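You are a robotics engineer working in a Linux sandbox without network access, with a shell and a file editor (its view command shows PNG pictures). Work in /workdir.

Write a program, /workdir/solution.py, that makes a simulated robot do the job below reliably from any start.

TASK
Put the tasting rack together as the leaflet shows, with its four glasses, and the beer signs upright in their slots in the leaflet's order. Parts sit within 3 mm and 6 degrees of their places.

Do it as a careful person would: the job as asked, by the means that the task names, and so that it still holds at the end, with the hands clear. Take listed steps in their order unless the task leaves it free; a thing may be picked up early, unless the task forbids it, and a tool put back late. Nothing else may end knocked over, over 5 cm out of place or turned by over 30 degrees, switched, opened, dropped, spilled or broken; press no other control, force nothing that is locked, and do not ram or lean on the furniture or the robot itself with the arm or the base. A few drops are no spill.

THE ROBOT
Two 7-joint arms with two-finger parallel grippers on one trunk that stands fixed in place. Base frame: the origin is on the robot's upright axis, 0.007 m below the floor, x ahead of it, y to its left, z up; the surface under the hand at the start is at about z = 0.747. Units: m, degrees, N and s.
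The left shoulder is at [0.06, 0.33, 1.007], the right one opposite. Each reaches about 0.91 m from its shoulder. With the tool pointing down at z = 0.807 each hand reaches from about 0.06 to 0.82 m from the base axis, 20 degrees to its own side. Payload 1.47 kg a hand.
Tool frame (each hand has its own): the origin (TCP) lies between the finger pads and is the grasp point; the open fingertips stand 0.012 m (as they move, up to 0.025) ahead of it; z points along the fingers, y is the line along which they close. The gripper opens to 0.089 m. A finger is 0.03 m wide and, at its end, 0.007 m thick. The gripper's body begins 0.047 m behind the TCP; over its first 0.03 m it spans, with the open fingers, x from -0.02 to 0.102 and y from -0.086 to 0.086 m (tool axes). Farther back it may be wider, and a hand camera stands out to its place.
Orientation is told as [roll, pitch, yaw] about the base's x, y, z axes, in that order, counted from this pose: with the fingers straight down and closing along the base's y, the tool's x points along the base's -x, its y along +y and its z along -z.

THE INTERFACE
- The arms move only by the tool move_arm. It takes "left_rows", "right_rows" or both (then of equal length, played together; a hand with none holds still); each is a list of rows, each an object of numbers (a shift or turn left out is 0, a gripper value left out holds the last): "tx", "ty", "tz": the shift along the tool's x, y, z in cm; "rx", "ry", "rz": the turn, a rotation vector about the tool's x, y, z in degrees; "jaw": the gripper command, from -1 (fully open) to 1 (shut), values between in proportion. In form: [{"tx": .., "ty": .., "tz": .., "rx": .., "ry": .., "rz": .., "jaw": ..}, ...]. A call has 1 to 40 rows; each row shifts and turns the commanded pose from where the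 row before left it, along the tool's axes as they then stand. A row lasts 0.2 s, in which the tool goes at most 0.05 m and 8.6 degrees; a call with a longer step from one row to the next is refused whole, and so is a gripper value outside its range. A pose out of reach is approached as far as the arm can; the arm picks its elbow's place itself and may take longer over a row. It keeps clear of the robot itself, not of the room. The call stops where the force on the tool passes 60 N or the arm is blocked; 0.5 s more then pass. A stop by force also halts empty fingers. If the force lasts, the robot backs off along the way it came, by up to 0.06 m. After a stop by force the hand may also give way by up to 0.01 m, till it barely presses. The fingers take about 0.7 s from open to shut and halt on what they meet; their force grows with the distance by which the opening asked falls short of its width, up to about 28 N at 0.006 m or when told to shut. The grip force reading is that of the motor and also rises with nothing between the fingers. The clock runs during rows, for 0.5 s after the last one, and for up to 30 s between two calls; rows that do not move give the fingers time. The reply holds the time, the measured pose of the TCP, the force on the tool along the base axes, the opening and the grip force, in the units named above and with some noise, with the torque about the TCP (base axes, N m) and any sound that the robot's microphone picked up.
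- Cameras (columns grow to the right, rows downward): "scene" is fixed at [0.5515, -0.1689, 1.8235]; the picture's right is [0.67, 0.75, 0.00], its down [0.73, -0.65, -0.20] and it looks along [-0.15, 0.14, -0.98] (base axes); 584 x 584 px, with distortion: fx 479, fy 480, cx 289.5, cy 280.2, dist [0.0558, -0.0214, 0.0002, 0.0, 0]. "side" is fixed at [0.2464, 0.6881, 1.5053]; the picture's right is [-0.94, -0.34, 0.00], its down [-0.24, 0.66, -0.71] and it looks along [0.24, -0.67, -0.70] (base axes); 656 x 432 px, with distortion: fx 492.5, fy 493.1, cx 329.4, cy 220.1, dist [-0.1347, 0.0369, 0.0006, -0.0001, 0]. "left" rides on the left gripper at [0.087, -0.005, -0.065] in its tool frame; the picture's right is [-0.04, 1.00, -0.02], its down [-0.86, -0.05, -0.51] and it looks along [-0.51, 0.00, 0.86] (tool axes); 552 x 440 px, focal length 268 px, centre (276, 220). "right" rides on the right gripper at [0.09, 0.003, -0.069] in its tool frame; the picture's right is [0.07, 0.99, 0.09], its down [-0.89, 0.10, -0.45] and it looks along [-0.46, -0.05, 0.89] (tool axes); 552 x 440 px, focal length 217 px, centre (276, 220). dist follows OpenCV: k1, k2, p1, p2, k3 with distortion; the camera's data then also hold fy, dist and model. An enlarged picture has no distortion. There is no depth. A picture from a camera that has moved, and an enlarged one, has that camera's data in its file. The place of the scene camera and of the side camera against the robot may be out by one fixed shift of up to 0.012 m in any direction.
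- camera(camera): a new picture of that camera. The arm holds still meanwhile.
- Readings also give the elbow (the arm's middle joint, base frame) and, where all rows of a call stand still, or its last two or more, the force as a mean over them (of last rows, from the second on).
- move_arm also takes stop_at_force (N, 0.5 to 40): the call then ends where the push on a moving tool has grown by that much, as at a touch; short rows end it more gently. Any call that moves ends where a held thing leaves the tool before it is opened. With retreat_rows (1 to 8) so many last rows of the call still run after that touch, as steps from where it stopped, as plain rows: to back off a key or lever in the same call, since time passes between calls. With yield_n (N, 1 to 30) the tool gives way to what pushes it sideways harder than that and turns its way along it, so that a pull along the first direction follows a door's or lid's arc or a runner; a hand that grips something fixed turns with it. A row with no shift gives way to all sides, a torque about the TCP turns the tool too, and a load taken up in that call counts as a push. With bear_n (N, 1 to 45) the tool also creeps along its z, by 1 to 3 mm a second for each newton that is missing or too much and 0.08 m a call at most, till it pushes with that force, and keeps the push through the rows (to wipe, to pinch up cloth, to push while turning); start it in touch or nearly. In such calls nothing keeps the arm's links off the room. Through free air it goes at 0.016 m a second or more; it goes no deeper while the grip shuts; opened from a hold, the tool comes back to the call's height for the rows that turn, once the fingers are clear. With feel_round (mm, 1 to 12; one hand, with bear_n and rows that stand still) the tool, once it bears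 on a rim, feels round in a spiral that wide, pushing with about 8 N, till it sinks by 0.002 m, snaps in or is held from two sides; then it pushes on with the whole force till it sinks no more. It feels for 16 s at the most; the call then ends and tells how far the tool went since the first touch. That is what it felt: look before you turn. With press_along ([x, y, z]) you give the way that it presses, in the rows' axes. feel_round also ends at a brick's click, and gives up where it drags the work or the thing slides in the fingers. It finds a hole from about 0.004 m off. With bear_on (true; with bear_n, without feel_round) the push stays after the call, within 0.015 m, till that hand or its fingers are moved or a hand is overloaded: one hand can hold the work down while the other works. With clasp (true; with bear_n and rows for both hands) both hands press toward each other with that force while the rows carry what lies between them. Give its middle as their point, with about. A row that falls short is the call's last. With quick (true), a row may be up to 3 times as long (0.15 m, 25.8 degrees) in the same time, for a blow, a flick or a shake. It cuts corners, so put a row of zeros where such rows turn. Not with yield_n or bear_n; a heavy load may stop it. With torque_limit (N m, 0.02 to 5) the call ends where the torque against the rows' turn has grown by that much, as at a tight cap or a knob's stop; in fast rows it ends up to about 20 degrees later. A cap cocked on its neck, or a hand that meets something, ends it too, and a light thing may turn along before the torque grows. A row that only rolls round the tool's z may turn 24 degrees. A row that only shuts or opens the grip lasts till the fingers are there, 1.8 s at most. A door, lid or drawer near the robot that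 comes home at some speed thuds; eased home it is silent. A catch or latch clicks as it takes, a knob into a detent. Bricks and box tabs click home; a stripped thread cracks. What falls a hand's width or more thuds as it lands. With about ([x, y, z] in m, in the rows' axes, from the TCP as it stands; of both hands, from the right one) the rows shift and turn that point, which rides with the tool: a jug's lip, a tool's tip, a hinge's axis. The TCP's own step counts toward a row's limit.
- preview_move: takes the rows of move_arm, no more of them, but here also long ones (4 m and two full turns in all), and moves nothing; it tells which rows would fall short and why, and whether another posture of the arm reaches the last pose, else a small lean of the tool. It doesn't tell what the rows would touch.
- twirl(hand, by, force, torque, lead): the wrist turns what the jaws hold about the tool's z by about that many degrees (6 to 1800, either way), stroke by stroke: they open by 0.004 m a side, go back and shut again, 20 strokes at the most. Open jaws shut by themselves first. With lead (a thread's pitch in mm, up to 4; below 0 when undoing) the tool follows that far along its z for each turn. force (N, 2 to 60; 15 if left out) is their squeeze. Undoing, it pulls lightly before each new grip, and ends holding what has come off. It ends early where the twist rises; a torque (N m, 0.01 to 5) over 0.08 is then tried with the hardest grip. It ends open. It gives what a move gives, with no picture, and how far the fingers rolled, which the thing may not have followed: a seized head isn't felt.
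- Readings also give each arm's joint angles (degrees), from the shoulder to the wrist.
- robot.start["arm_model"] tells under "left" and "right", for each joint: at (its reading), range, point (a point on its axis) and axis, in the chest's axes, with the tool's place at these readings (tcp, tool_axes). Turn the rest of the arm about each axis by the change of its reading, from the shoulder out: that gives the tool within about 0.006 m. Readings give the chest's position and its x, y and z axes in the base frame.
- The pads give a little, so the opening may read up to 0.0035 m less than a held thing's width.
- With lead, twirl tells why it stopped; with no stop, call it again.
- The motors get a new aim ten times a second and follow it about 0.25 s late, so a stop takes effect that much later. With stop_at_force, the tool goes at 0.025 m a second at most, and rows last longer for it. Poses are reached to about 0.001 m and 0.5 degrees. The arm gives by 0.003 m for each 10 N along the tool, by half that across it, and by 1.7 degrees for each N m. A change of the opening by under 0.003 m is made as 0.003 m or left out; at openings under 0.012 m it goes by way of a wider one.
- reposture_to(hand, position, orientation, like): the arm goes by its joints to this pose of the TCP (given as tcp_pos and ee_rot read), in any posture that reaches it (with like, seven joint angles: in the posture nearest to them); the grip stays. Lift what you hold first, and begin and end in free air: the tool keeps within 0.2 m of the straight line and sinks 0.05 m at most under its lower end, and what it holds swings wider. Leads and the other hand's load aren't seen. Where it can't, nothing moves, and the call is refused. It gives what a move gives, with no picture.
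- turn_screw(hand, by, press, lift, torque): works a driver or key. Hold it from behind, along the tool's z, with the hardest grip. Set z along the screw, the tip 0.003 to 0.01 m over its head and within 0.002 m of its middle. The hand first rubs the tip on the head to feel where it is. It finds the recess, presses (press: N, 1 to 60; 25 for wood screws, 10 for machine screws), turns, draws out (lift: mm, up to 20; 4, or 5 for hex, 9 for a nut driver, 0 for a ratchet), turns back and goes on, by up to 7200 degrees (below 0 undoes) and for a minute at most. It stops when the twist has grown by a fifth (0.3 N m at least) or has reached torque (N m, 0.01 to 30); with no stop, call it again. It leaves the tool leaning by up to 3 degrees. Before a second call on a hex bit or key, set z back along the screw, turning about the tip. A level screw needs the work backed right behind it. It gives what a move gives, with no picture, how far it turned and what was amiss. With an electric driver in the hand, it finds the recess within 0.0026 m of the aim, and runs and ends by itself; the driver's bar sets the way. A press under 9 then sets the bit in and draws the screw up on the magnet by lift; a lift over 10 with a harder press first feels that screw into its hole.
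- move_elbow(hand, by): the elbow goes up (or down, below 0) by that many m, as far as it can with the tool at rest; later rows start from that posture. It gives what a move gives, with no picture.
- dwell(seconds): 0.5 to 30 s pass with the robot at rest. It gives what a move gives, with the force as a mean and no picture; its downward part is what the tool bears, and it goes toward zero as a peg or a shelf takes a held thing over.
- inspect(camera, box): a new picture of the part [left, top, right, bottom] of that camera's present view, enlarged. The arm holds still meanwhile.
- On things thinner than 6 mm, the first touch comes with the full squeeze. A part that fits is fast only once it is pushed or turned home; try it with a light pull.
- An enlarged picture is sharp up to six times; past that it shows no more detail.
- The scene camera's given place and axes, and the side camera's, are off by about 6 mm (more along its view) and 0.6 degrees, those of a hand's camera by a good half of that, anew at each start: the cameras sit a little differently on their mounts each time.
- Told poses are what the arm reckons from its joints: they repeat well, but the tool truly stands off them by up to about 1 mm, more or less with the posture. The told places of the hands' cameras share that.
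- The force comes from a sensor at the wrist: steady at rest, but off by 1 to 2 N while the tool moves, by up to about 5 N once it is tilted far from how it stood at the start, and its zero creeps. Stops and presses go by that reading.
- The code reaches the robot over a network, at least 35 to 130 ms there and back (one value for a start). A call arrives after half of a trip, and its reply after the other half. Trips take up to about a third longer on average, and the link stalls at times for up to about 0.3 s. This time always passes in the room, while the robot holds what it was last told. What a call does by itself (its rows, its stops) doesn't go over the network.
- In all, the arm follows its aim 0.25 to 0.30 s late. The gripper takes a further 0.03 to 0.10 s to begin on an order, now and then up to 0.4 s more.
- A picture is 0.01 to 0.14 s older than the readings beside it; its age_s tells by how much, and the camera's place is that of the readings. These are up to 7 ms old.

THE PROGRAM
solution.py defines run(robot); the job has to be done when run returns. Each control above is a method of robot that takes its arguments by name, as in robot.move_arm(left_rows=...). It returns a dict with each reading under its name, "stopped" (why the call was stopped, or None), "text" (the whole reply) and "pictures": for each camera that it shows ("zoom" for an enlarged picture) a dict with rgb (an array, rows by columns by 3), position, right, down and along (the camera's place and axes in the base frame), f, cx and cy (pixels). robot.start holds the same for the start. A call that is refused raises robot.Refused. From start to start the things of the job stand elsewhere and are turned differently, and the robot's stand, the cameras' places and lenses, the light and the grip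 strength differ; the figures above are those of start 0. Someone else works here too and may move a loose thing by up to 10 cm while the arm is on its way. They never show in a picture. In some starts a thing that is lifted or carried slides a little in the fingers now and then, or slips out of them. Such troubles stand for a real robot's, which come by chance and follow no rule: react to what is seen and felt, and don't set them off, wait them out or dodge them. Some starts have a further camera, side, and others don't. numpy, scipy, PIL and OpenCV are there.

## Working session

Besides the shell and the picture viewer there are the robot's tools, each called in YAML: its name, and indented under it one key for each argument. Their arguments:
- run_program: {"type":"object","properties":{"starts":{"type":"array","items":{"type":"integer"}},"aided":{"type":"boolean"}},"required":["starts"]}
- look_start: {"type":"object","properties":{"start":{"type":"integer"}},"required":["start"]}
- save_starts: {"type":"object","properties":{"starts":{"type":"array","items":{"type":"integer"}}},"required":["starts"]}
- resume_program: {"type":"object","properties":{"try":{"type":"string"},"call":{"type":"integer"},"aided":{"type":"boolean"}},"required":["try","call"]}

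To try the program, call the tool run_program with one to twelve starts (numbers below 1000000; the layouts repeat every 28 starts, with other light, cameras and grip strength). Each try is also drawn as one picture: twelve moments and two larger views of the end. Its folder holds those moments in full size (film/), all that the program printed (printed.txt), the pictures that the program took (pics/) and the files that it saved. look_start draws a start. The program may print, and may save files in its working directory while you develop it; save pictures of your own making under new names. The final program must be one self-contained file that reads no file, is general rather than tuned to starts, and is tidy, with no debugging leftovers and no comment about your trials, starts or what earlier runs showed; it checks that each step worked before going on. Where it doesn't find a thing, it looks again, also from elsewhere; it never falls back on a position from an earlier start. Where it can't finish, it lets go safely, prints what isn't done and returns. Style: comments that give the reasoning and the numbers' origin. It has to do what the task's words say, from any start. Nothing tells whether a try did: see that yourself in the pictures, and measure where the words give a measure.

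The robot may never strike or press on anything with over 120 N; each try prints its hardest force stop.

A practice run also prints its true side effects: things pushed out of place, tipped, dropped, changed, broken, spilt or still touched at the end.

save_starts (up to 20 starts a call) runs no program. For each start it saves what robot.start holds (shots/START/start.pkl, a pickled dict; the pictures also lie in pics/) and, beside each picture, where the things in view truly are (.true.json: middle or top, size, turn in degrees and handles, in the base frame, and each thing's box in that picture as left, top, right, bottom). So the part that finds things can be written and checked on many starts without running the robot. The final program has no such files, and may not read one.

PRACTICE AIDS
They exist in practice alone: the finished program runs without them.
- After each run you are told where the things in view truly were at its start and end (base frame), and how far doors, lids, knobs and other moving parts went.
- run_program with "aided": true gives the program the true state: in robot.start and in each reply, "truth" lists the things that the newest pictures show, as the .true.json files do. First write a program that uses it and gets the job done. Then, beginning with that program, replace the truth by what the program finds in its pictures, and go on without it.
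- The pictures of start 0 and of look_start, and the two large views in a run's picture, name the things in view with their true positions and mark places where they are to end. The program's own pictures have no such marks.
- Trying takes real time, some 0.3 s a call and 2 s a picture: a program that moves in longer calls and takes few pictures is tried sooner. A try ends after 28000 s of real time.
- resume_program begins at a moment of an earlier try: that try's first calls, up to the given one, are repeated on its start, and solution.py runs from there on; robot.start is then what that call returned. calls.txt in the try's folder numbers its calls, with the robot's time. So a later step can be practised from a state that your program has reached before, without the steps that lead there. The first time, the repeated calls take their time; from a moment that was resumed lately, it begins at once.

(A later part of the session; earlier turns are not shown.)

```bash
cd /workdir && cat src/c_fit.py src/d_body.py
```

```text
# ---------------------------------------------------------------------------
# Pictures, and fitting shapes to their edges
# ---------------------------------------------------------------------------

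class Pose:
    """A frame that a fit may change."""

    def __init__(self, T=None):
        self.T = np.eye(4) if T is None else T


class Error(Pose):
    """A small correction of a told pose; a fit expects it to be nil."""


class Size:
    """Metres for each mm of the nominal shapes."""

    def __init__(self, unit_length=MM):
        self.mm = unit_length


class Body(Pose):
    def __init__(self, name, shape, size, T=None):
        super().__init__(T)
        self.name, self.shape, self.size = name, shape, size

    def placed(self, boxes, T):
        return [(T @ frame(centre * self.size.mm), half * self.size.mm) for centre, half in boxes]

    def solids(self):
        return self.placed(self.shape.solids, self.T)

    def bulk(self, T=None):
        return self.placed(self.shape.solids + self.shape.keep_out, self.T if T is None else T)

    def corners(self, T=None):
        signs = np.array(list(itertools.product((-1, 1), repeat=3)))
        return np.concatenate([apply(box, signs * half) for box, half in self.bulk(T)])

    def at(self, x=0.0, y=0.0, z=0.0, degrees=0.0):
        """A frame on the body, given in nominal mm."""
        return self.T @ flat(np.array([x, y, z]) * self.size.mm, degrees * DEG)


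class View:
    """A picture. `mount` corrects its camera's told place, `wobble` this picture's alone."""

    def __init__(self, picture, mount, wobble=None, screens=()):
        self.rgb = np.ascontiguousarray(picture["rgb"])
        self.smooth = cv2.GaussianBlur(self.rgb.astype(np.float32), (0, 0), 0.7)
        self.told = frame(picture["position"], Rotation.from_matrix(
            np.array([picture[k] for k in ("right", "down", "along")]).T).as_matrix())
        self.focal = np.array([picture["f"], picture.get("fy", picture["f"])], float)
        # The told centre counts from the picture's corner, arrays from the first pixel's middle.
        self.centre = np.array([picture["cx"], picture["cy"]], float) - 0.5
        self.distortion = picture.get("dist")
        self.extent = np.array(self.rgb.shape[1::-1])
        self.mount, self.wobble = mount, wobble or Error()
        self.screens = list(screens)                    # boxes round the robot's own parts
        self._derived = {}

    @property
    def T(self):
        return self.told @ self.mount.T @ self.wobble.T

    def project(self, points):
        """Pixels of base-frame points; far outside for those that the lens cannot see."""
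        local = apply(inverse(self.T), points)
        unseen = local[..., 2] < 0.01
        ray = local[..., :2] / np.maximum(local[..., 2:], 0.01)
        if self.distortion is not None:
            k1, k2, p1, p2, k3 = self.distortion
            x, y, r2 = ray[..., 0], ray[..., 1], dot(ray, ray)
            unseen = unseen | (r2 > 1.2)                # the polynomial folds back out there
            ray = ray * (1 + r2 * (k1 + r2 * (k2 + r2 * k3)))[..., None] + np.stack(
                [2 * p1 * x * y + p2 * (r2 + 2 * x * x), p1 * (r2 + 2 * y * y) + 2 * p2 * x * y], -1)
        return np.where(unseen[..., None], -1e4, ray * self.focal + self.centre)

    def shows(self, pixels, margin=0.0):
        return ((pixels >= margin) & (pixels <= self.extent - 1 - margin)).all(-1)

    def colours(self, pixels):
        grid = pixels.reshape(len(pixels), -1, 2).astype(np.float32)
        found = cv2.remap(self.smooth, grid, None, cv2.INTER_LINEAR, borderMode=cv2.BORDER_REPLICATE)
        return found.reshape(*pixels.shape[:-1], 3)

    def clear(self):
        """The pixels that the robot does not cover."""
        if "clear" not in self._derived:
            grid = np.stack(np.meshgrid(*(np.arange(2, n, 4) for n in self.extent)), -1)
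            far = apply(self.T, 2 * np.dstack([(grid - self.centre) / self.focal, np.ones(grid.shape[:2])]))
            covered = hidden(far.reshape(-1, 3), self.T[:3, 3], self.screens).reshape(grid.shape[:2])
            covered = cv2.dilate(covered.astype(np.uint8), np.ones((3, 3)))
            self._derived["clear"] = cv2.resize(covered, self.rgb.shape[1::-1]) == 0
        return self._derived["clear"]

    def edge_field(self):
        """For 12 directions of the normal: toward 1 on such an edge, below 0 on one across it."""
        if "edges" not in self._derived:
            soft = cv2.GaussianBlur(self.smooth, (0, 0), 0.8)
            soft -= cv2.GaussianBlur(soft, (0, 0), 6)   # shadows and stains have no sharp edges
            dx, dy = (cv2.Sobel(soft, -1, *order) for order in ((1, 0), (0, 1)))
            slope = np.array([norm(dx * np.cos(a) + dy * np.sin(a)) for a in np.arange(12) * np.pi / 12], np.float32)
            slope = slope ** 2 / (slope ** 2 + (3 * np.median(slope[:, ::3, ::3])) ** 2 + 1e-6)
            self._derived["edges"] = (slope - np.roll(slope, 6, 0)).astype(np.float16)
        return self._derived["edges"]


def hidden(points, eye, boxes):
    """Which points have one of the boxes (frame, half size) between them and the eye."""
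    result = np.zeros(len(points), bool)
    for T, half in boxes:
        back = inverse(T)
        start = apply(back, points)
        way = apply(back, eye) - start + 1e-12
        inner = half - 0.45 * MM                        # so that a box does not hide its own edges
        low, high = (-inner - start) / way, (inner - start) / way
        enter = np.minimum(low, high).max(1)
        leave = np.maximum(low, high).min(1)
        result |= (enter < leave) & (leave > 0) & (enter < 1)
    return result


def outline(view, body, others=(), piece=12):
    """A body's edges as this picture should show them, in pieces about `piece` pixels long.

    Returns each piece's middle (body frame), its sample pixels, its normal in the picture,
    how many pixels off the true edge may lie, and the number of pieces on its edge.
    """
    mm, eye = body.size.mm, view.T[:3, 3]
    local_eye = apply(inverse(body.T), eye) / mm
    length = 2 ** (np.clip(round(2 * np.log2(piece * norm(local_eye) / view.focal[0])), 0, 8) / 2)
    taps, normals, widths, bevel, edge = body.shape.pieces(length, local_eye)
    sight, per_mm = unit(local_eye - taps[:, 2]), view.focal[0] / norm(local_eye - taps[:, 2])
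    facing = dot(normals, sight[:, None])
    # A face seen almost edge-on has its two edges too near each other to be told apart.
    across = facing * widths * per_mm[:, None]
    keep = (across > 3).any(1) & ~((across > 0.7) & (across <= 3)).any(1)
    # A rounded edge shows where the line of sight grazes it, or else as a soft crease.
    diagonal, crease = normals.sum(1), (facing > 0).all(1)
    graze = unit(np.cross(taps[:, -1] - taps[:, 0], sight))
    graze = np.where(crease[:, None], unit(diagonal), graze * np.sign(dot(graze, diagonal))[:, None])
    taps = (taps + (bevel[:, None] * (graze - diagonal))[:, None]) * mm
    doubt = np.hypot(0.3, (0.1 + 0.25 * bevel * crease) * per_mm)   # from blur, and from the shape's error
    pixels = view.project(apply(body.T, taps))
    along = pixels[:, -1] - pixels[:, 0]
    keep &= view.shows(pixels, 3).all(1) & (norm(along) > 1.5)
    boxes = view.screens + [box for thing in {body, *others} for box in thing.solids()]
    keep[keep] = ~hidden(apply(body.T, taps[keep, 2]), eye, boxes)
    return (taps[keep, 2], pixels[keep], unit(along[keep, ::-1] * [1, -1]), doubt[keep],
            np.bincount(edge[keep])[edge[keep]])


class Edges:
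    """How strongly a picture shows an edge at each offset across each piece of an outline."""

    def __init__(self, view, body, others, reach):
        self.view, self.body, self.reach = view, body, reach
        self.points, pixels, self.normals, self.doubt, fellows = outline(view, body, others)
        self.count = len(self.points)
        self.pixels = pixels[:, 2]
        # Each piece has noise of its own (0.5 pixels), but the doubt is shared by a whole edge,
        # so that a long edge tells little more than a short one.
        self.weight = 1 / (0.5 ** 2 + np.minimum(fellows, 10) * self.doubt ** 2)
        if not self.count:
            return
        steps = np.arange(-reach - 2, reach + 3)
        grid = pixels[:, :, None] + steps[:, None] * self.normals[:, None, None]
        profile = view.colours(grid).mean(1)
        slope = norm(profile[:, 2:] - profile[:, :-2])
        # Most offsets show no edge, so their slope measures the picture's grain.
        grain = max(np.percentile(slope, 35), 0.5)
        slope *= view.shows(grid[:, 2, 1:-1], 1)
        before, here, after = slope[:, :-2], slope[:, 1:-1], slope[:, 2:]
        peak = (here >= before) & (here > after)
        bend = np.minimum(before - 2 * here + after, -1e-6)
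        self.offsets = steps[2:-2] + np.where(peak, (before - after) / (2 * bend), 0)
        excess = np.maximum(here / grain - 1.8, 0) * peak
        self.strength = excess / (excess + 2.5)

    def slopes(self, unknown):
        """Pixels that each piece moves across itself for a unit change of an unknown."""
        to_camera = inverse(self.view.T) @ self.body.T
        seen = apply(to_camera, self.points)
        scaled = self.normals * self.view.focal / seen[:, 2:]
        gradient = np.c_[scaled, -dot(scaled, seen[:, :2]) / seen[:, 2]]
        in_body = gradient @ to_camera[:3, :3]
        if unknown is self.body:
            return np.c_[in_body, np.cross(self.points, in_body)]
        if unknown is self.view.mount or unknown is self.view.wobble:
            return -np.c_[gradient, np.cross(seen, gradient)]
        if unknown is self.body.size:
            return dot(in_body, self.points)[:, None]
        return np.zeros((self.count, 1 if isinstance(unknown, Size) else 6))

    def matched(self):
        """For each piece, whether the picture has an edge right on it."""
        if not self.count:
            return np.zeros(0, bool)
        return (self.strength * (np.abs(self.offsets) < 0.9 + self.doubt[:, None])).max(1) > 0.2


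def support(views, body, others=()):
    """The share of a body's visible edges that the pictures confirm, and their number."""
    found = [Edges(view, body, others, 12) for view in views]
    count = sum(edges.count for edges in found)
    if not count:
        return 0.0, 0
    weight = np.sqrt(np.concatenate([edges.weight for edges in found]))
    return np.concatenate([edges.matched() for edges in found]) @ weight / weight.sum(), count


def best_guess(strength, slopes, weight, origin, reach, rng):
    """Search the whole prior for the step that puts the most pieces on edges.

    Steps are in standard deviations. A crowd of guesses is scored on blurred edges, and the
    best breed a tighter crowd on sharper ones, so that a near, wrong edge does not trap the fit.
    """
    rows = np.arange(len(strength))
    offsets = np.arange(-reach, reach + 1)
    metric = np.linalg.eigh(slopes.T @ slopes / len(slopes))
    pixels_per_unit = np.sqrt(np.maximum(metric[0], 1e-9))
    crowd = rng.normal(size=(1500, len(origin))) * 1.2 - origin
    crowd[0] = 0
    blur = max(pixels_per_unit.max() / 4, 1.5)
    while True:
        kernel = np.exp(-0.5 * ((offsets[:, None] - offsets) / blur) ** 2)
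        # A high power mean acts as a maximum: two edges side by side count no more than one.
        table = np.pad((strength ** 4 @ kernel ** 4) ** 0.25, ((0, 0), (1, 1)))
        index = np.clip(np.rint(crowd @ slopes.T).astype(int) + reach + 1, 0, 2 * reach + 2)
        score = table[rows, index] @ weight / weight.sum() - 0.004 * dot(crowd + origin, crowd + origin)
        best = crowd[np.argsort(-score)[:40]]
        if blur <= 1.0:
            return best[0]
        scatter = np.minimum(0.6 * blur / pixels_per_unit, 0.5)
        young = np.repeat(best, 15, 0)
        crowd = np.r_[best, young + (rng.normal(size=young.shape) * scatter) @ metric[1].T]
        blur = max(blur * 0.75, 1.0)


def fit(views, bodies, priors, others=(), search=True, rounds=3):
    """Change the unknowns in `priors` (Pose or Size: its spread) till the bodies fit the pictures."""
    rng = np.random.default_rng(0)
    priors = {unknown: np.atleast_1d(sigma) for unknown, sigma in priors.items()}
    sigma = np.concatenate(list(priors.values()))
    free = sigma > 0
    total = np.concatenate([six_of(unknown.T) if isinstance(unknown, Error) else 0 * s
                            for unknown, s in priors.items()])[free] / sigma[free]
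    others = [*others, *bodies]

    def measure(reach):
        found = [Edges(view, body, others, reach) for view in views for body in bodies]
        found = [edges for edges in found if edges.count]
        if not found:
            return None
        slopes = np.concatenate([np.hstack([edges.slopes(u) for u in priors]) for edges in found])
        return [(slopes * sigma)[:, free]] + [np.concatenate([getattr(edges, name) for edges in found])
                                              for name in ("strength", "offsets", "weight")]

    for round_number in range(rounds):
        measured = measure(10)
        if measured is None:
            return
        step = np.zeros(len(total))
        if search and round_number == 0:
            reach = int(np.clip(2.5 * np.percentile(norm(measured[0]), 90), 10, 110))
            slopes, strength, _, weight = measured = measure(reach)
            some = slice(None, None, len(slopes) // 400 + 1)
            step = best_guess(strength[some], slopes[some], np.sqrt(weight[some]), total, reach, rng)
        slopes, strength, offsets, weight = measured
        rows = np.arange(len(strength))
        for window in (3.0, 2.2, 1.6, 1.2, 0.9, 0.9) if round_number < rounds - 1 else (1.2, 0.9, 0.7, 0.7):
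            closeness = strength * np.exp(-0.5 * ((offsets - (slopes @ step)[:, None]) / window) ** 2)
            nearest = closeness.argmax(1)
            weighted = slopes.T * closeness[rows, nearest] * weight
            step = np.linalg.solve(weighted @ slopes + np.eye(len(total)),
                                   weighted @ offsets[rows, nearest] - total)
        total += step
        change = np.zeros(len(sigma))
        change[free] = step * sigma[free]
        for unknown, part in zip(priors, np.split(change, np.cumsum([len(s) for s in priors.values()]))):
            if isinstance(unknown, Size):
                unknown.mm *= 1 + part[0]
            else:
                unknown.T = unknown.T @ nudge(part)


# ---------------------------------------------------------------------------
# The robot's own shape and reach
# ---------------------------------------------------------------------------

OPEN = 0.0888
FINGERS_DOWN = frame(rotation=np.diag([-1.0, 1.0, -1.0]))


def fingertip(width):
    """How far the tips stand ahead of the TCP: they swing on 55 mm links, from 12 to 25 mm."""
    return np.sqrt(0.055 ** 2 - (width / 2 - 0.009) ** 2) - 0.0299


def span(T, x, y, z):
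    """The box (frame, half size) over these three ranges of a frame."""
    limits = np.array([x, y, z], float)
    return T @ frame(limits.mean(1)), np.abs(limits[:, 1] - limits[:, 0]) / 2


def finger_boxes(tool, width):
    """A finger in four steps from its tip: (from, to) behind the tip and its thickness there."""
    steps = ((0.0, 0.016, 0.007), (0.016, 0.038, 0.0125), (0.038, 0.049, 0.024), (0.049, 0.1, 0.042))
    tip = fingertip(width)
    return [span(tool, (-0.016, 0.016), (side * width / 2, side * (width / 2 + thick)), (tip - far, tip - near))
            for side in (-1, 1) for near, far, thick in steps]


def palm_boxes(tool):
    """The gripper's body, which narrows toward the fingers."""
    return [span(tool, (-0.027, 0.027), (-0.05, 0.05), (-0.075, -0.044)),
            span(tool, (-0.04, 0.04), (-0.055, 0.055), (-0.16, -0.075))]


def camera_boxes(tool):
    """The hand's camera and its bracket."""
    return [span(tool, (0.07, 0.115), (-0.024, 0.024), (-0.105, -0.05)),
            span(tool, (0.04, 0.09), (-0.012, 0.012), (-0.16, -0.09))]


def hand_boxes(tool, width):
    return finger_boxes(tool, width) + palm_boxes(tool) + camera_boxes(tool)


def skin(boxes):
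    """Points on the faces of the boxes, closer together on small ones."""
    points = []
    for T, half in boxes:
        gap = np.clip(half.max() / 3, 0.004, 0.012)
        axes = [np.linspace(-1, 1, int(np.ceil(2 * h / gap)) + 1) for h in half]
        grid = np.stack(np.meshgrid(*axes), -1).reshape(-1, 3)
        points.append(apply(T, grid[np.abs(grid).max(1) == 1] * half))
    return np.concatenate(points)


def box_distance(points, box):
    """Distance from a box, below 0 inside it."""
    beyond = np.abs(apply(inverse(box[0]), points)) - box[1]
    return norm(np.maximum(beyond, 0)) + np.minimum(beyond.max(-1), 0)


class Posture:
    """How an arm stands for a tool pose, with its elbow up unless the elbow is given.

    Link lengths are those of robot.start["arm_model"]. The arm's bulk is a chain of balls.
    """

    UPPER, FORE, WRIST_ASIDE, WRIST_BEHIND = 0.2977, 0.3512, 0.076, 0.247
    STRETCHED = 0.647
    HAND = (((0, 0, -0.11), 0.06), ((0, 0.04, -0.025), 0.05), ((0, -0.04, -0.025), 0.05), ((0.09, 0, -0.08), 0.04))

    def __init__(self, shoulder, tool, elbow=None):
        axis = tool[:3, 2]
        top = tool[:3, 3] - self.WRIST_BEHIND * axis
        back = shoulder - top
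        for _ in range(3):                              # the wrist's offset follows the forearm
            aside = unit(back - dot(back, axis) * axis)
            wrist = top + self.WRIST_ASIDE * aside
            self.reach = norm(wrist - shoulder)
            way = unit(wrist - shoulder)
            ahead = (self.UPPER ** 2 - self.FORE ** 2 + self.reach ** 2) / (2 * self.reach)
            ahead = np.clip(ahead, -self.UPPER, self.UPPER)
            raised = shoulder + ahead * way + np.sqrt(self.UPPER ** 2 - ahead ** 2) * unit(Z - way[2] * way)
            self.elbow = raised if elbow is None else elbow
            # The forearm's axis passes 13 degrees below the line from the wrist to the elbow.
            line = unit(self.elbow - wrist)
            back = line + np.tan(13 * DEG) * unit(dot(way, line) * line - way)
        self.bend = np.arccos(np.clip(-dot(unit(back), axis), -1, 1))
        # The last joint is at one stop or the other (0, 360 degrees) with the camera on the forearm's side.
        self.spin = np.arctan2(dot(aside, tool[:3, 1]), dot(aside, tool[:3, 0])) % (2 * np.pi)
        self.from_stop = abs(wrap(self.spin))
        self.folded_over = dot(aside, way) > 0.3
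        out = unit(np.cross(self.elbow - shoulder, way)) * np.sign(shoulder[1])
        fore = wrist - self.elbow
        self.links = [(shoulder - 0.04 * out, 0.09), ((shoulder + self.elbow) / 2, 0.07), (self.elbow, 0.07),
                      (self.elbow - 0.06 * out, 0.06), (self.elbow + 0.35 * fore, 0.07),
                      (self.elbow + 0.68 * fore + 0.07 * out, 0.06), (wrist + 0.07 * out, 0.06),
                      (wrist, 0.06), (top, 0.055), (top + 0.07 * axis, 0.045)]
        hand = [(apply(tool, centre), radius) for centre, radius in self.HAND]
        self.centres, self.radii = (np.array(column) for column in zip(*self.links, *hand))

    def boxes(self):
        return [(frame(centre), np.full(3, radius)) for centre, radius in self.links]

    def gap(self, other):
        """The least distance between two arms."""
        return (norm(self.centres[:, None] - other.centres) - self.radii[:, None] - other.radii).min()

    def possible(self):
        """Short of full stretch and full fold, a straight wrist and the last joint's stop."""
        return (0.22 < self.reach < self.STRETCHED - 0.009 and self.bend > 15 * DEG and self.from_stop > 25 * DEG
                and not self.folded_over)
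```

```bash
cd /workdir && cat src/e_find.py src/f_arm.py src/g_rig.py
```

```text
# ---------------------------------------------------------------------------
# Finding things whose place is not known yet
# ---------------------------------------------------------------------------

TABLE_ABOUT = 0.742                                    # as told, to within about 1 cm
CELL = 0.004
# The table is mapped over all that the arms can reach, and a little more.
GROUND = np.stack(np.meshgrid(np.arange(0.05, 1.2, CELL), np.arange(-0.9, 0.95, CELL), indexing="ij"), -1)
ON_TABLE = spread(1, 1, 0, 0, 0, 1)                    # the ways in which a thing can slide


def at_height(places, z):
    return np.concatenate([places, np.full((*places.shape[:-1], 1), z)], -1)


def from_above(view, z):
    """A picture laid onto the level z: log colours relative to the table's, and where it is valid."""
    points = at_height(GROUND, z)
    pixels = view.project(points)
    seen = view.shows(pixels)
    coarse = hidden(points[::2, ::2].reshape(-1, 3), view.T[:3, 3], view.screens)
    coarse = cv2.dilate(coarse.reshape(points[::2, ::2].shape[:2]).astype(np.uint8), np.ones((3, 3)))
    seen &= cv2.resize(coarse, seen.shape[::-1], interpolation=cv2.INTER_NEAREST) == 0
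    return np.log(view.colours(pixels) + 5) - table_colour(view), seen


def table_colour(view):
    """The table's log colour: most of the space in front of the robot is bare table."""
    places = np.stack(np.meshgrid(np.linspace(0.28, 0.72, 30), np.linspace(-0.45, 0.55, 60)), -1).reshape(-1, 2)
    points = at_height(places, TABLE_ABOUT)
    pixels = view.project(points)
    pixels = pixels[view.shows(pixels) & ~hidden(points, view.T[:3, 3], view.screens)]
    if len(pixels) < 20:
        return np.median(np.log(view.smooth + 5), (0, 1))
    colours = np.log(view.colours(pixels) + 5)
    warmth = colours[:, 0] - colours[:, 2]
    return np.median(colours[warmth <= np.percentile(warmth, 15) + 0.3], 0)   # without wood and paper


def wood_map(views, z, table):
    """1 where the pictures show wood at the level z, -1 where they don't, 0 where none sees it."""
    total, count = 0.0, 0
    for view in views:
        colour, seen = from_above(view, z)
        # Wood is redder than the table, or much brighter where a lamp glares on it.
        red = colour[..., 0] - colour[..., 1]
        glare = colour.mean(-1)
        total += np.clip(np.maximum((red - 0.25) / 0.08, (glare - 0.6) / 0.2), -1, 1) * seen
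        count += seen
    on_table = box_distance(at_height(GROUND, z), table) < -0.01     # the floor is reddish too
    return np.where(on_table, total / np.maximum(count, 1), -1).astype(np.float32)


def stamp(body):
    """A flat thing from above: above 0 on it, below 0 round it and in its holes."""
    reach = np.arange(-72, 73) * CELL / body.size.mm
    grid = np.stack(np.meshgrid(reach, reach, indexing="ij"), -1)
    inside = np.any([(np.abs(grid - centre[:2]) < half[:2]).all(-1) for centre, half in body.shape.solids], 0)
    around = cv2.dilate(inside.astype(np.uint8), np.ones((9, 9))) > 0
    for centre, radius, *_ in body.shape.rings:
        inside &= norm(grid - centre[:2]) > radius
    around &= ~inside
    return (inside / inside.sum() - around / around.sum()).astype(np.float32) / 2


def distinct(guesses, count, apart, turned=np.inf):
    """The best few of the (score, frame) guesses that are not the same guess."""
    kept = []
    for score, T in sorted(guesses, key=lambda guess: -guess[0]):
        steps = [six_of(inverse(other) @ T) for _, other in kept]
        if all(norm(step[:3]) > apart or norm(step[3:]) > turned for step in steps):
            kept.append((score, T))
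            if len(kept) == count:
                break
    return kept


def stamp_guesses(wood, body, z, period):
    """The level frames at which a flat thing's stamp fits the wood best."""
    pattern, guesses = stamp(body), []
    for degrees in range(0, period, 3):
        turned = cv2.warpAffine(pattern, cv2.getRotationMatrix2D((72, 72), degrees, 1), pattern.shape)
        score = cv2.filter2D(wood, -1, turned, borderType=cv2.BORDER_CONSTANT)
        best = np.unravel_index(score.argmax(), score.shape)
        guesses.append((score[best], flat([*GROUND[best], z], degrees * DEG)))
    return distinct(guesses, 5, 0.04, 15 * DEG)


def shaded(views, bodies):
    """The pictures, with what these bodies cover counted as unseen."""
    copies = [copy.copy(view) for view in views]
    for view in copies:
        view.screens = view.screens + [(T, half + 0.004) for body in bodies for T, half in body.solids()]
    return copies


def leaflet_guess(views, table_z):
    """The frame and the size at which the sheet covers bright paper and ends with it."""
    half, high = SHEET[0] / 2, SHEET[1]
    across, up = np.linspace(-half + 12, half - 12, 12), np.linspace(14, high - 50, 6)
    paper = [(x, y) for x in across for y in (14, 160, 243)] + [(x, y) for x in across[[0, -1]] for y in up]
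    other = [(x, y) for x in across for y in (-14, high + 14)] + [(x, y) for x in (-half - 14, half + 14) for y in up]
    other += [(x, 67) for x in (-70, -45, -20, 5, 75, 105, 135, 165)] + [(-170, 201)]   # the dark drawings
    spots = np.array(paper + other, float)
    expected = np.r_[np.full(len(paper), 0.5 / len(paper)), np.full(len(other), -0.5 / len(other))]
    # Paper is far brighter than the table even in blue, unlike wood and the walls.
    maps = [np.clip(((np.log(view.smooth + 5) - table_colour(view))[..., 2] - 0.3) / 0.15, -1, 1) for view in views]

    def rate(crowd):
        x, y, yaw, mm = crowd.T[..., None]
        right, back = spots[:, 0] * mm, spots[:, 1] * mm * np.cos(SHEET_LEAN)
        points = np.stack([x + right * np.cos(yaw) - back * np.sin(yaw), y + right * np.sin(yaw) + back * np.cos(yaw),
                           table_z + 0.005 + back * np.tan(SHEET_LEAN)], -1)
        score = 0.0
        for view, bright in zip(views, maps):
            pixels = np.rint(view.project(points)).astype(int)
            shown = view.shows(pixels)
            column, row = (pixels * shown[..., None]).transpose(2, 0, 1)
            score += (bright[row, column] * (shown & view.clear()[row, column])) @ expected
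        return score

    # It faces the robot (yaw -90 degrees), give or take 50.
    rng = np.random.default_rng(0)
    crowd = rng.uniform([0.4, -0.6, -140 * DEG, 0.8 * MM], [1.0, 0.6, -40 * DEG, 1.15 * MM], (15000, 4))
    scatter = np.array([0.03, 0.03, 6 * DEG, 0.06 * MM])
    for _ in range(12):
        best = crowd[np.argsort(-rate(crowd))[:50]]
        crowd = np.r_[best, np.repeat(best, 20, 0) + rng.normal(size=(1000, 4)) * scatter]
        scatter *= 0.8
    x, y, yaw, mm = np.median(best, 0)
    return flat([x, y, table_z + 0.005], yaw) @ turn(X * SHEET_LEAN), mm


def table_box(views, z):
    """A tall box over the table's top. The room's walls may begin right at its edges."""
    votes = 0
    for view in views:
        colour, seen = from_above(view, z)
        plain = (np.abs(colour[..., 0] - colour[..., 2]) < 0.2) & (colour.mean(-1) > -0.6)
        votes += seen * np.where(plain, 2, -1)          # a shadow in one picture does not end the table
    mask = cv2.morphologyEx((votes > 0).astype(np.uint8), cv2.MORPH_OPEN, np.ones((7, 7)))
    _, labels, stats, _ = cv2.connectedComponentsWithStats(mask)
    areas = stats[1:, cv2.CC_STAT_AREA]                 # things and arms may cut the table in pieces
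    places = GROUND[np.isin(labels, 1 + np.flatnonzero(areas > 0.12 * areas.max()))]
    centre, size, degrees = cv2.minAreaRect(places.astype(np.float32))
    if abs(wrap(degrees, 180)) > 45:
        size, degrees = size[::-1], degrees + 90
    return flat([*centre, z], wrap(degrees, 180) * DEG), np.array([size[0] / 2, size[1] / 2, 2.0])


def scan(view, body, shifts):
    """How well the picture's edges match the body after each of these small shifts.

    Returns the summed match and the share of the outline that is in sight.
    """
    bare = copy.copy(view)
    bare.screens, bare.extent, bare.centre = [], view.extent + 400, view.centre + 200
    points, _, normals, *_ = outline(bare, body, piece=7)
    if len(points) < 8:
        return np.zeros(len(shifts)), np.zeros(len(shifts))
    some = slice(None, None, len(points) // 64 + 1)
    heading = np.rint(np.arctan2(normals[some, 1], normals[some, 0]) / np.pi * 12).astype(int) % 12
    pixels = np.rint(view.project(apply(body.T, points[some]) + shifts[:, None])).astype(int)
    shown = view.shows(pixels)
    column, row = (pixels * shown[..., None]).transpose(2, 0, 1)
    shown &= view.clear()[row, column]
    return (view.edge_field()[heading, row, column] * shown).mean(1), shown.mean(1)


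def scan_guesses(views, body, poses, middle, radius, free, count, slack=3):
    """The best frames for a body that rests in one of `poses`, within `radius` of `middle`.

    The outline changes with the place, so the ground is scanned in tiles of 6 cm. The pictures
    may disagree by `slack` steps of 2.5 mm. `free` tells at which places the body could be.
    """
    step, side = 0.0025, 24
    tiles = int(np.ceil(2 * radius / (step * side)))
    line = (np.arange(tiles * side) - (tiles * side - 1) / 2) * step
    places = np.stack(np.meshgrid(line, line, indexing="ij"), -1) + middle[:2]
    probe, guesses = copy.copy(body), []
    for pose in poses:
        allowed = free(at_height(places, pose[2, 3]))
        match, sight = np.zeros((2, len(views), *allowed.shape), np.float32)
        for i, j in itertools.product(range(0, tiles * side, side), repeat=2):
            tile = np.s_[i:i + side, j:j + side]
            if allowed[tile].any():
                centre = places[tile].mean((0, 1))
                probe.T = frame([*centre, pose[2, 3]], pose[:3, :3])
                shifts = at_height(places[tile] - centre, 0.0).reshape(-1, 3)
                for k, view in enumerate(views):
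                    match[k][tile], sight[k][tile] = np.reshape(scan(view, probe, shifts), (2, side, side))
        match = sum(cv2.dilate(layer, np.ones((slack, slack))) + 0.2 * layer for layer in match) / 1.2
        score = match / (sight.sum(0) + 0.7) * allowed
        peaks = np.argwhere((score == cv2.dilate(score, np.ones((9, 9)))) & (score > 0))
        for i, j in sorted(peaks.tolist(), key=lambda peak: -score[tuple(peak)])[:3 * count]:
            guesses.append((score[i, j], frame([*places[i, j], pose[2, 3]], pose[:3, :3])))
    return distinct(guesses, count, 0.03, 30 * DEG)


def drawn_signs(view, leaflet):
    """The four signs' colours in the leaflet's drawing, from the handle on; None if it is not made out."""
    across, up = np.arange(*PANEL[0], 0.5), np.arange(*PANEL[1], 0.5)
    sheet = at_height(np.stack(np.meshgrid(across, up), -1), 0.0) * leaflet.size.mm
    panel = view.colours(view.project(apply(leaflet.T, sheet)))
    # The drawn wood has little blue. Opening by 4 mm takes away the frame lines and the lettering.
    wood = (panel[..., 2] < 0.55 * np.percentile(panel[..., 2], 80)).astype(np.uint8)
    count, _, stats, _ = cv2.connectedComponentsWithStats(cv2.morphologyEx(wood, cv2.MORPH_OPEN, np.ones((7, 7))))
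    if count < 2:
        return None
    left, bottom, width, *_ = stats[1 + stats[1:, cv2.CC_STAT_AREA].argmax()]
    if abs(width / 2 - 146) > 12:
        return None
    # The signs' middles, in widths of the drawing from its lower left corner; the handle is at the right.
    spots = np.rint(np.linspace((0.624, 0.120), (0.170, 0.205), 4) * width + (left, bottom)).astype(int)
    return np.array([np.median(panel[y - 6:y + 7, x - 9:x + 10], (0, 1)) for x, y in spots])


def face_colour(view, sign, bodies, top):
    """The colour of a standing sign's top or of its nearer face; None if too little of it is in sight."""
    eye = apply(inverse(sign.T), view.T[:3, 3]) / sign.size.mm
    high = SIGN[2] - SIGN_DEPTH
    spots = [(0, high)] if top else [(np.sign(eye[1]) * SIGN[1] / 2, z) for z in np.linspace(6, high - 6, 6)]
    breadth = SIGN[1] * unit(eye)[2] if top else high * abs(unit(eye)[1])
    points = np.array([sign.at(x, y, z)[:3, 3] for x in np.linspace(-18, 18, 9) for y, z in spots])
    pixels = view.project(points)
    boxes = view.screens + [box for body in bodies for box in body.solids()]
    shown = view.shows(pixels) & ~hidden(points, view.T[:3, 3], boxes)
    if shown.mean() < 0.4 or breadth * view.focal[0] / norm(eye) < 6:
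        return None
    return np.median(view.colours(pixels[shown]), 0)


def tints(colours):
    """Red against green, green against blue and lightness, each relative to the set's."""
    red, green, blue = np.log(colours + 12).T
    features = np.c_[red - green, 0.7 * (green - blue), 0.25 * (red + green)]
    features -= features.mean(0)
    return features / np.linalg.norm(features)


# ---------------------------------------------------------------------------
# The arms
# ---------------------------------------------------------------------------

ROW_SHIFT, ROW_TURN = 0.045, 8.0 * DEG                 # a little under a row's limits
ROW_KEYS = ("tx", "ty", "tz", "rx", "ry", "rz")


class Mishap(Exception):
    """A step did not work out; the job looks again and tries anew."""


def tool_pose(position, yaw, swing=(0, 0, 0)):
    """Fingers down, turned about the vertical, then tilted by a rotation vector."""
    return frame(position) @ turn(swing) @ turn(Z * yaw) @ FINGERS_DOWN


def straight(start, goal, step):
    """Poses from after `start` up to `goal`, at most `step` apart."""
    change = six_of(inverse(start) @ goal)
    count = int(max(norm(change[:3]) / step, norm(change[3:]) / ROW_TURN)) + 1
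    return [start @ nudge(change * k / count) for k in range(1, count + 1)]


class Arm:
    def __init__(self, robot, side):
        start = robot.start
        self.robot, self.side = robot, side
        self.shoulder = np.add(start["arm_model"][side]["point"][0], start["chest position"])
        self.outward = np.sign(self.shoulder[1])
        self.read(start)
        # Rows count from the commanded pose, which no reply tells, so it is kept here.
        self.command = self.tool
        self.other = None
        self.load, self.in_hand = None, None            # the held body and its frame in the tool's

    def read(self, reply):
        def value(name):
            return np.array(reply[f"{self.side}_{name}"])

        rotation = Rotation.from_euler("xyz", value("ee_rot"), degrees=True).as_matrix()
        self.tool = frame(value("tcp_pos"), rotation) @ FINGERS_DOWN
        self.width, self.force, self.joints = float(value("width")), value("ft_force"), value("joint angles")
        self.posture = Posture(self.shoulder, self.tool, value("elbow"))

    def boxes(self):
        return hand_boxes(self.tool, self.width) + self.posture.boxes()

    def bearing(self, position):
        return np.arctan2(*(position - self.shoulder)[1::-1])

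    def coordinates(self, tool):
        """Position, turn against the arm's bearing (counted from the last joint's stop) and tilt."""
        spin = Posture(self.shoulder, tool).spin
        if abs(wrap(spin)) < 20 * DEG:                  # only the joint's reading tells which stop is near
            spin = np.pi + self.outward * self.joints[6] * DEG
        pivot = np.cross(-Z, tool[:3, 2])
        swing = unit(pivot) * np.arctan2(norm(pivot), -tool[2, 2])
        against = yaw_of(turn(-swing) @ tool @ FINGERS_DOWN) - self.bearing(tool[:3, 3])
        return np.r_[tool[:3, 3], spin + wrap(against - spin), swing]

    def sweep(self, start, goal):
        """Poses along the line to `goal`, turning the way round that does not pass the last joint's stop."""
        first, last = self.coordinates(start), self.coordinates(goal)

        def pose(share):
            c = first + share * (last - first)
            return tool_pose(c[:3], c[3] + self.bearing(c[:3]), c[4:])

        shares = np.linspace(0, 1, 9)
        steps = np.array([six_of(inverse(pose(a)) @ pose(b)) for a, b in zip(shares, shares[1:])])
        rows = np.r_[0, np.cumsum(np.maximum(norm(steps[:, :3]) / ROW_SHIFT, norm(steps[:, 3:]) / ROW_TURN) + 1e-9)]
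        # Two shorter rows at each end ease the motion in and out.
        count = int(rows[-1] / 0.95) + 3
        pace = np.minimum(np.minimum(np.arange(1, count + 1), np.arange(count, 0, -1)), 3)
        return [pose(share) for share in np.interp(np.cumsum(pace) / pace.sum(), rows / rows[-1], shares)]

    def follow(self, poses, width=None, **options):
        """Move through the poses, one a row. Returns why the arm stopped short, or None."""
        for first in range(0, len(poses), 40):
            rows = []
            for pose in poses[first:first + 40]:
                step = six_of(inverse(self.command) @ pose) * np.repeat([100, 1 / DEG], 3)
                rows.append(dict(zip(ROW_KEYS, step.tolist())))
                if width is not None:
                    rows[-1]["jaw"] = float(np.clip(1 - 2 * width / OPEN, -1, 1))
                self.command = pose
            reply = self.robot.move_arm(**{f"{self.side}_rows": rows}, **options)
            self.update(reply)
            if reply["stopped"] or norm(self.tool[:3, 3] - self.command[:3, 3]) > 0.008:
                self.command = self.tool                # the robot now aims at where it is
                return reply["stopped"] or "out of reach"
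        return None

    def update(self, reply):
        for arm in (self, self.other):
            arm.read(reply)
            if arm.load:
                arm.load.T = arm.tool @ arm.in_hand

    def raise_elbow(self):
        """An elbow that has swung outward stays there, and the walls are near."""
        if self.posture.elbow[2] < Posture(self.shoulder, self.tool).elbow[2] - 0.008:
            try:
                self.update(self.robot.move_elbow(hand=self.side, by=0.1))
                self.command = self.tool
            except self.robot.Refused:
                pass


class Rig:
    """Both arms, and the cameras that every start has."""

    CAMERAS = ("left", "right", "scene")

    def __init__(self, robot):
        self.robot = robot
        self.arms = {side: Arm(robot, side) for side in ("left", "right")}
        self.arms["left"].other, self.arms["right"].other = self.arms["right"], self.arms["left"]
        self.mounts = {camera: Error() for camera in self.CAMERAS}
        self.first = {camera: View(robot.start["pictures"][camera], self.mounts[camera], screens=self.screens(camera))
                      for camera in self.CAMERAS}
        self.brackets = {side: inverse(arm.tool) @ self.first[side].told for side, arm in self.arms.items()}

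    def screens(self, camera):
        return [box for side, arm in self.arms.items()
                for box in (finger_boxes(arm.tool, arm.width) + palm_boxes(arm.tool) if side == camera else arm.boxes())]

    def sight(self, camera, tool=None):
        """A camera's geometry without a new picture: as it stands, or with its open hand at `tool`."""
        view = copy.copy(self.first[camera])
        view.wobble = Error()
        view.screens = self.screens(camera) if tool is None else finger_boxes(tool, OPEN) + palm_boxes(tool)
        if camera in self.arms:
            view.told = (self.arms[camera].tool if tool is None else tool) @ self.brackets[camera]
        return view

    def picture(self, camera):
        picture = self.robot.camera(camera=camera)["pictures"][camera]
        return View(picture, self.mounts[camera], screens=self.screens(camera))

    def close_up(self, camera, points, margin=0.02):
        """A picture enlarged round these points, by the six times at most up to which it is sharp."""
        sight = self.sight(camera)
        pixels = sight.project(points[:, None] + margin * np.r_[np.eye(3), -np.eye(3)]).reshape(-1, 2)
        pixels = np.clip(pixels[pixels[:, 0] > -1e4], 0, sight.extent)
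        if not len(pixels):
            return self.picture(camera)
        half = np.clip((np.ptp(pixels, axis=0) / sight.extent).max(), 1 / 6, 1) * sight.extent / 2
        middle = np.clip((pixels.min(0) + pixels.max(0)) / 2, half, sight.extent - half)
        box = np.rint(np.r_[middle - half, middle + half]).astype(int).tolist()
        picture = self.robot.inspect(camera=camera, box=box)["pictures"]["zoom"]
        return View(picture, self.mounts[camera], screens=sight.screens)


def in_sight(view, points, boxes=()):
    """The share of the points that a camera has a free view of."""
    return (view.shows(view.project(points), 8) & ~hidden(points, view.T[:3, 3], [*view.screens, *boxes])).mean()
```

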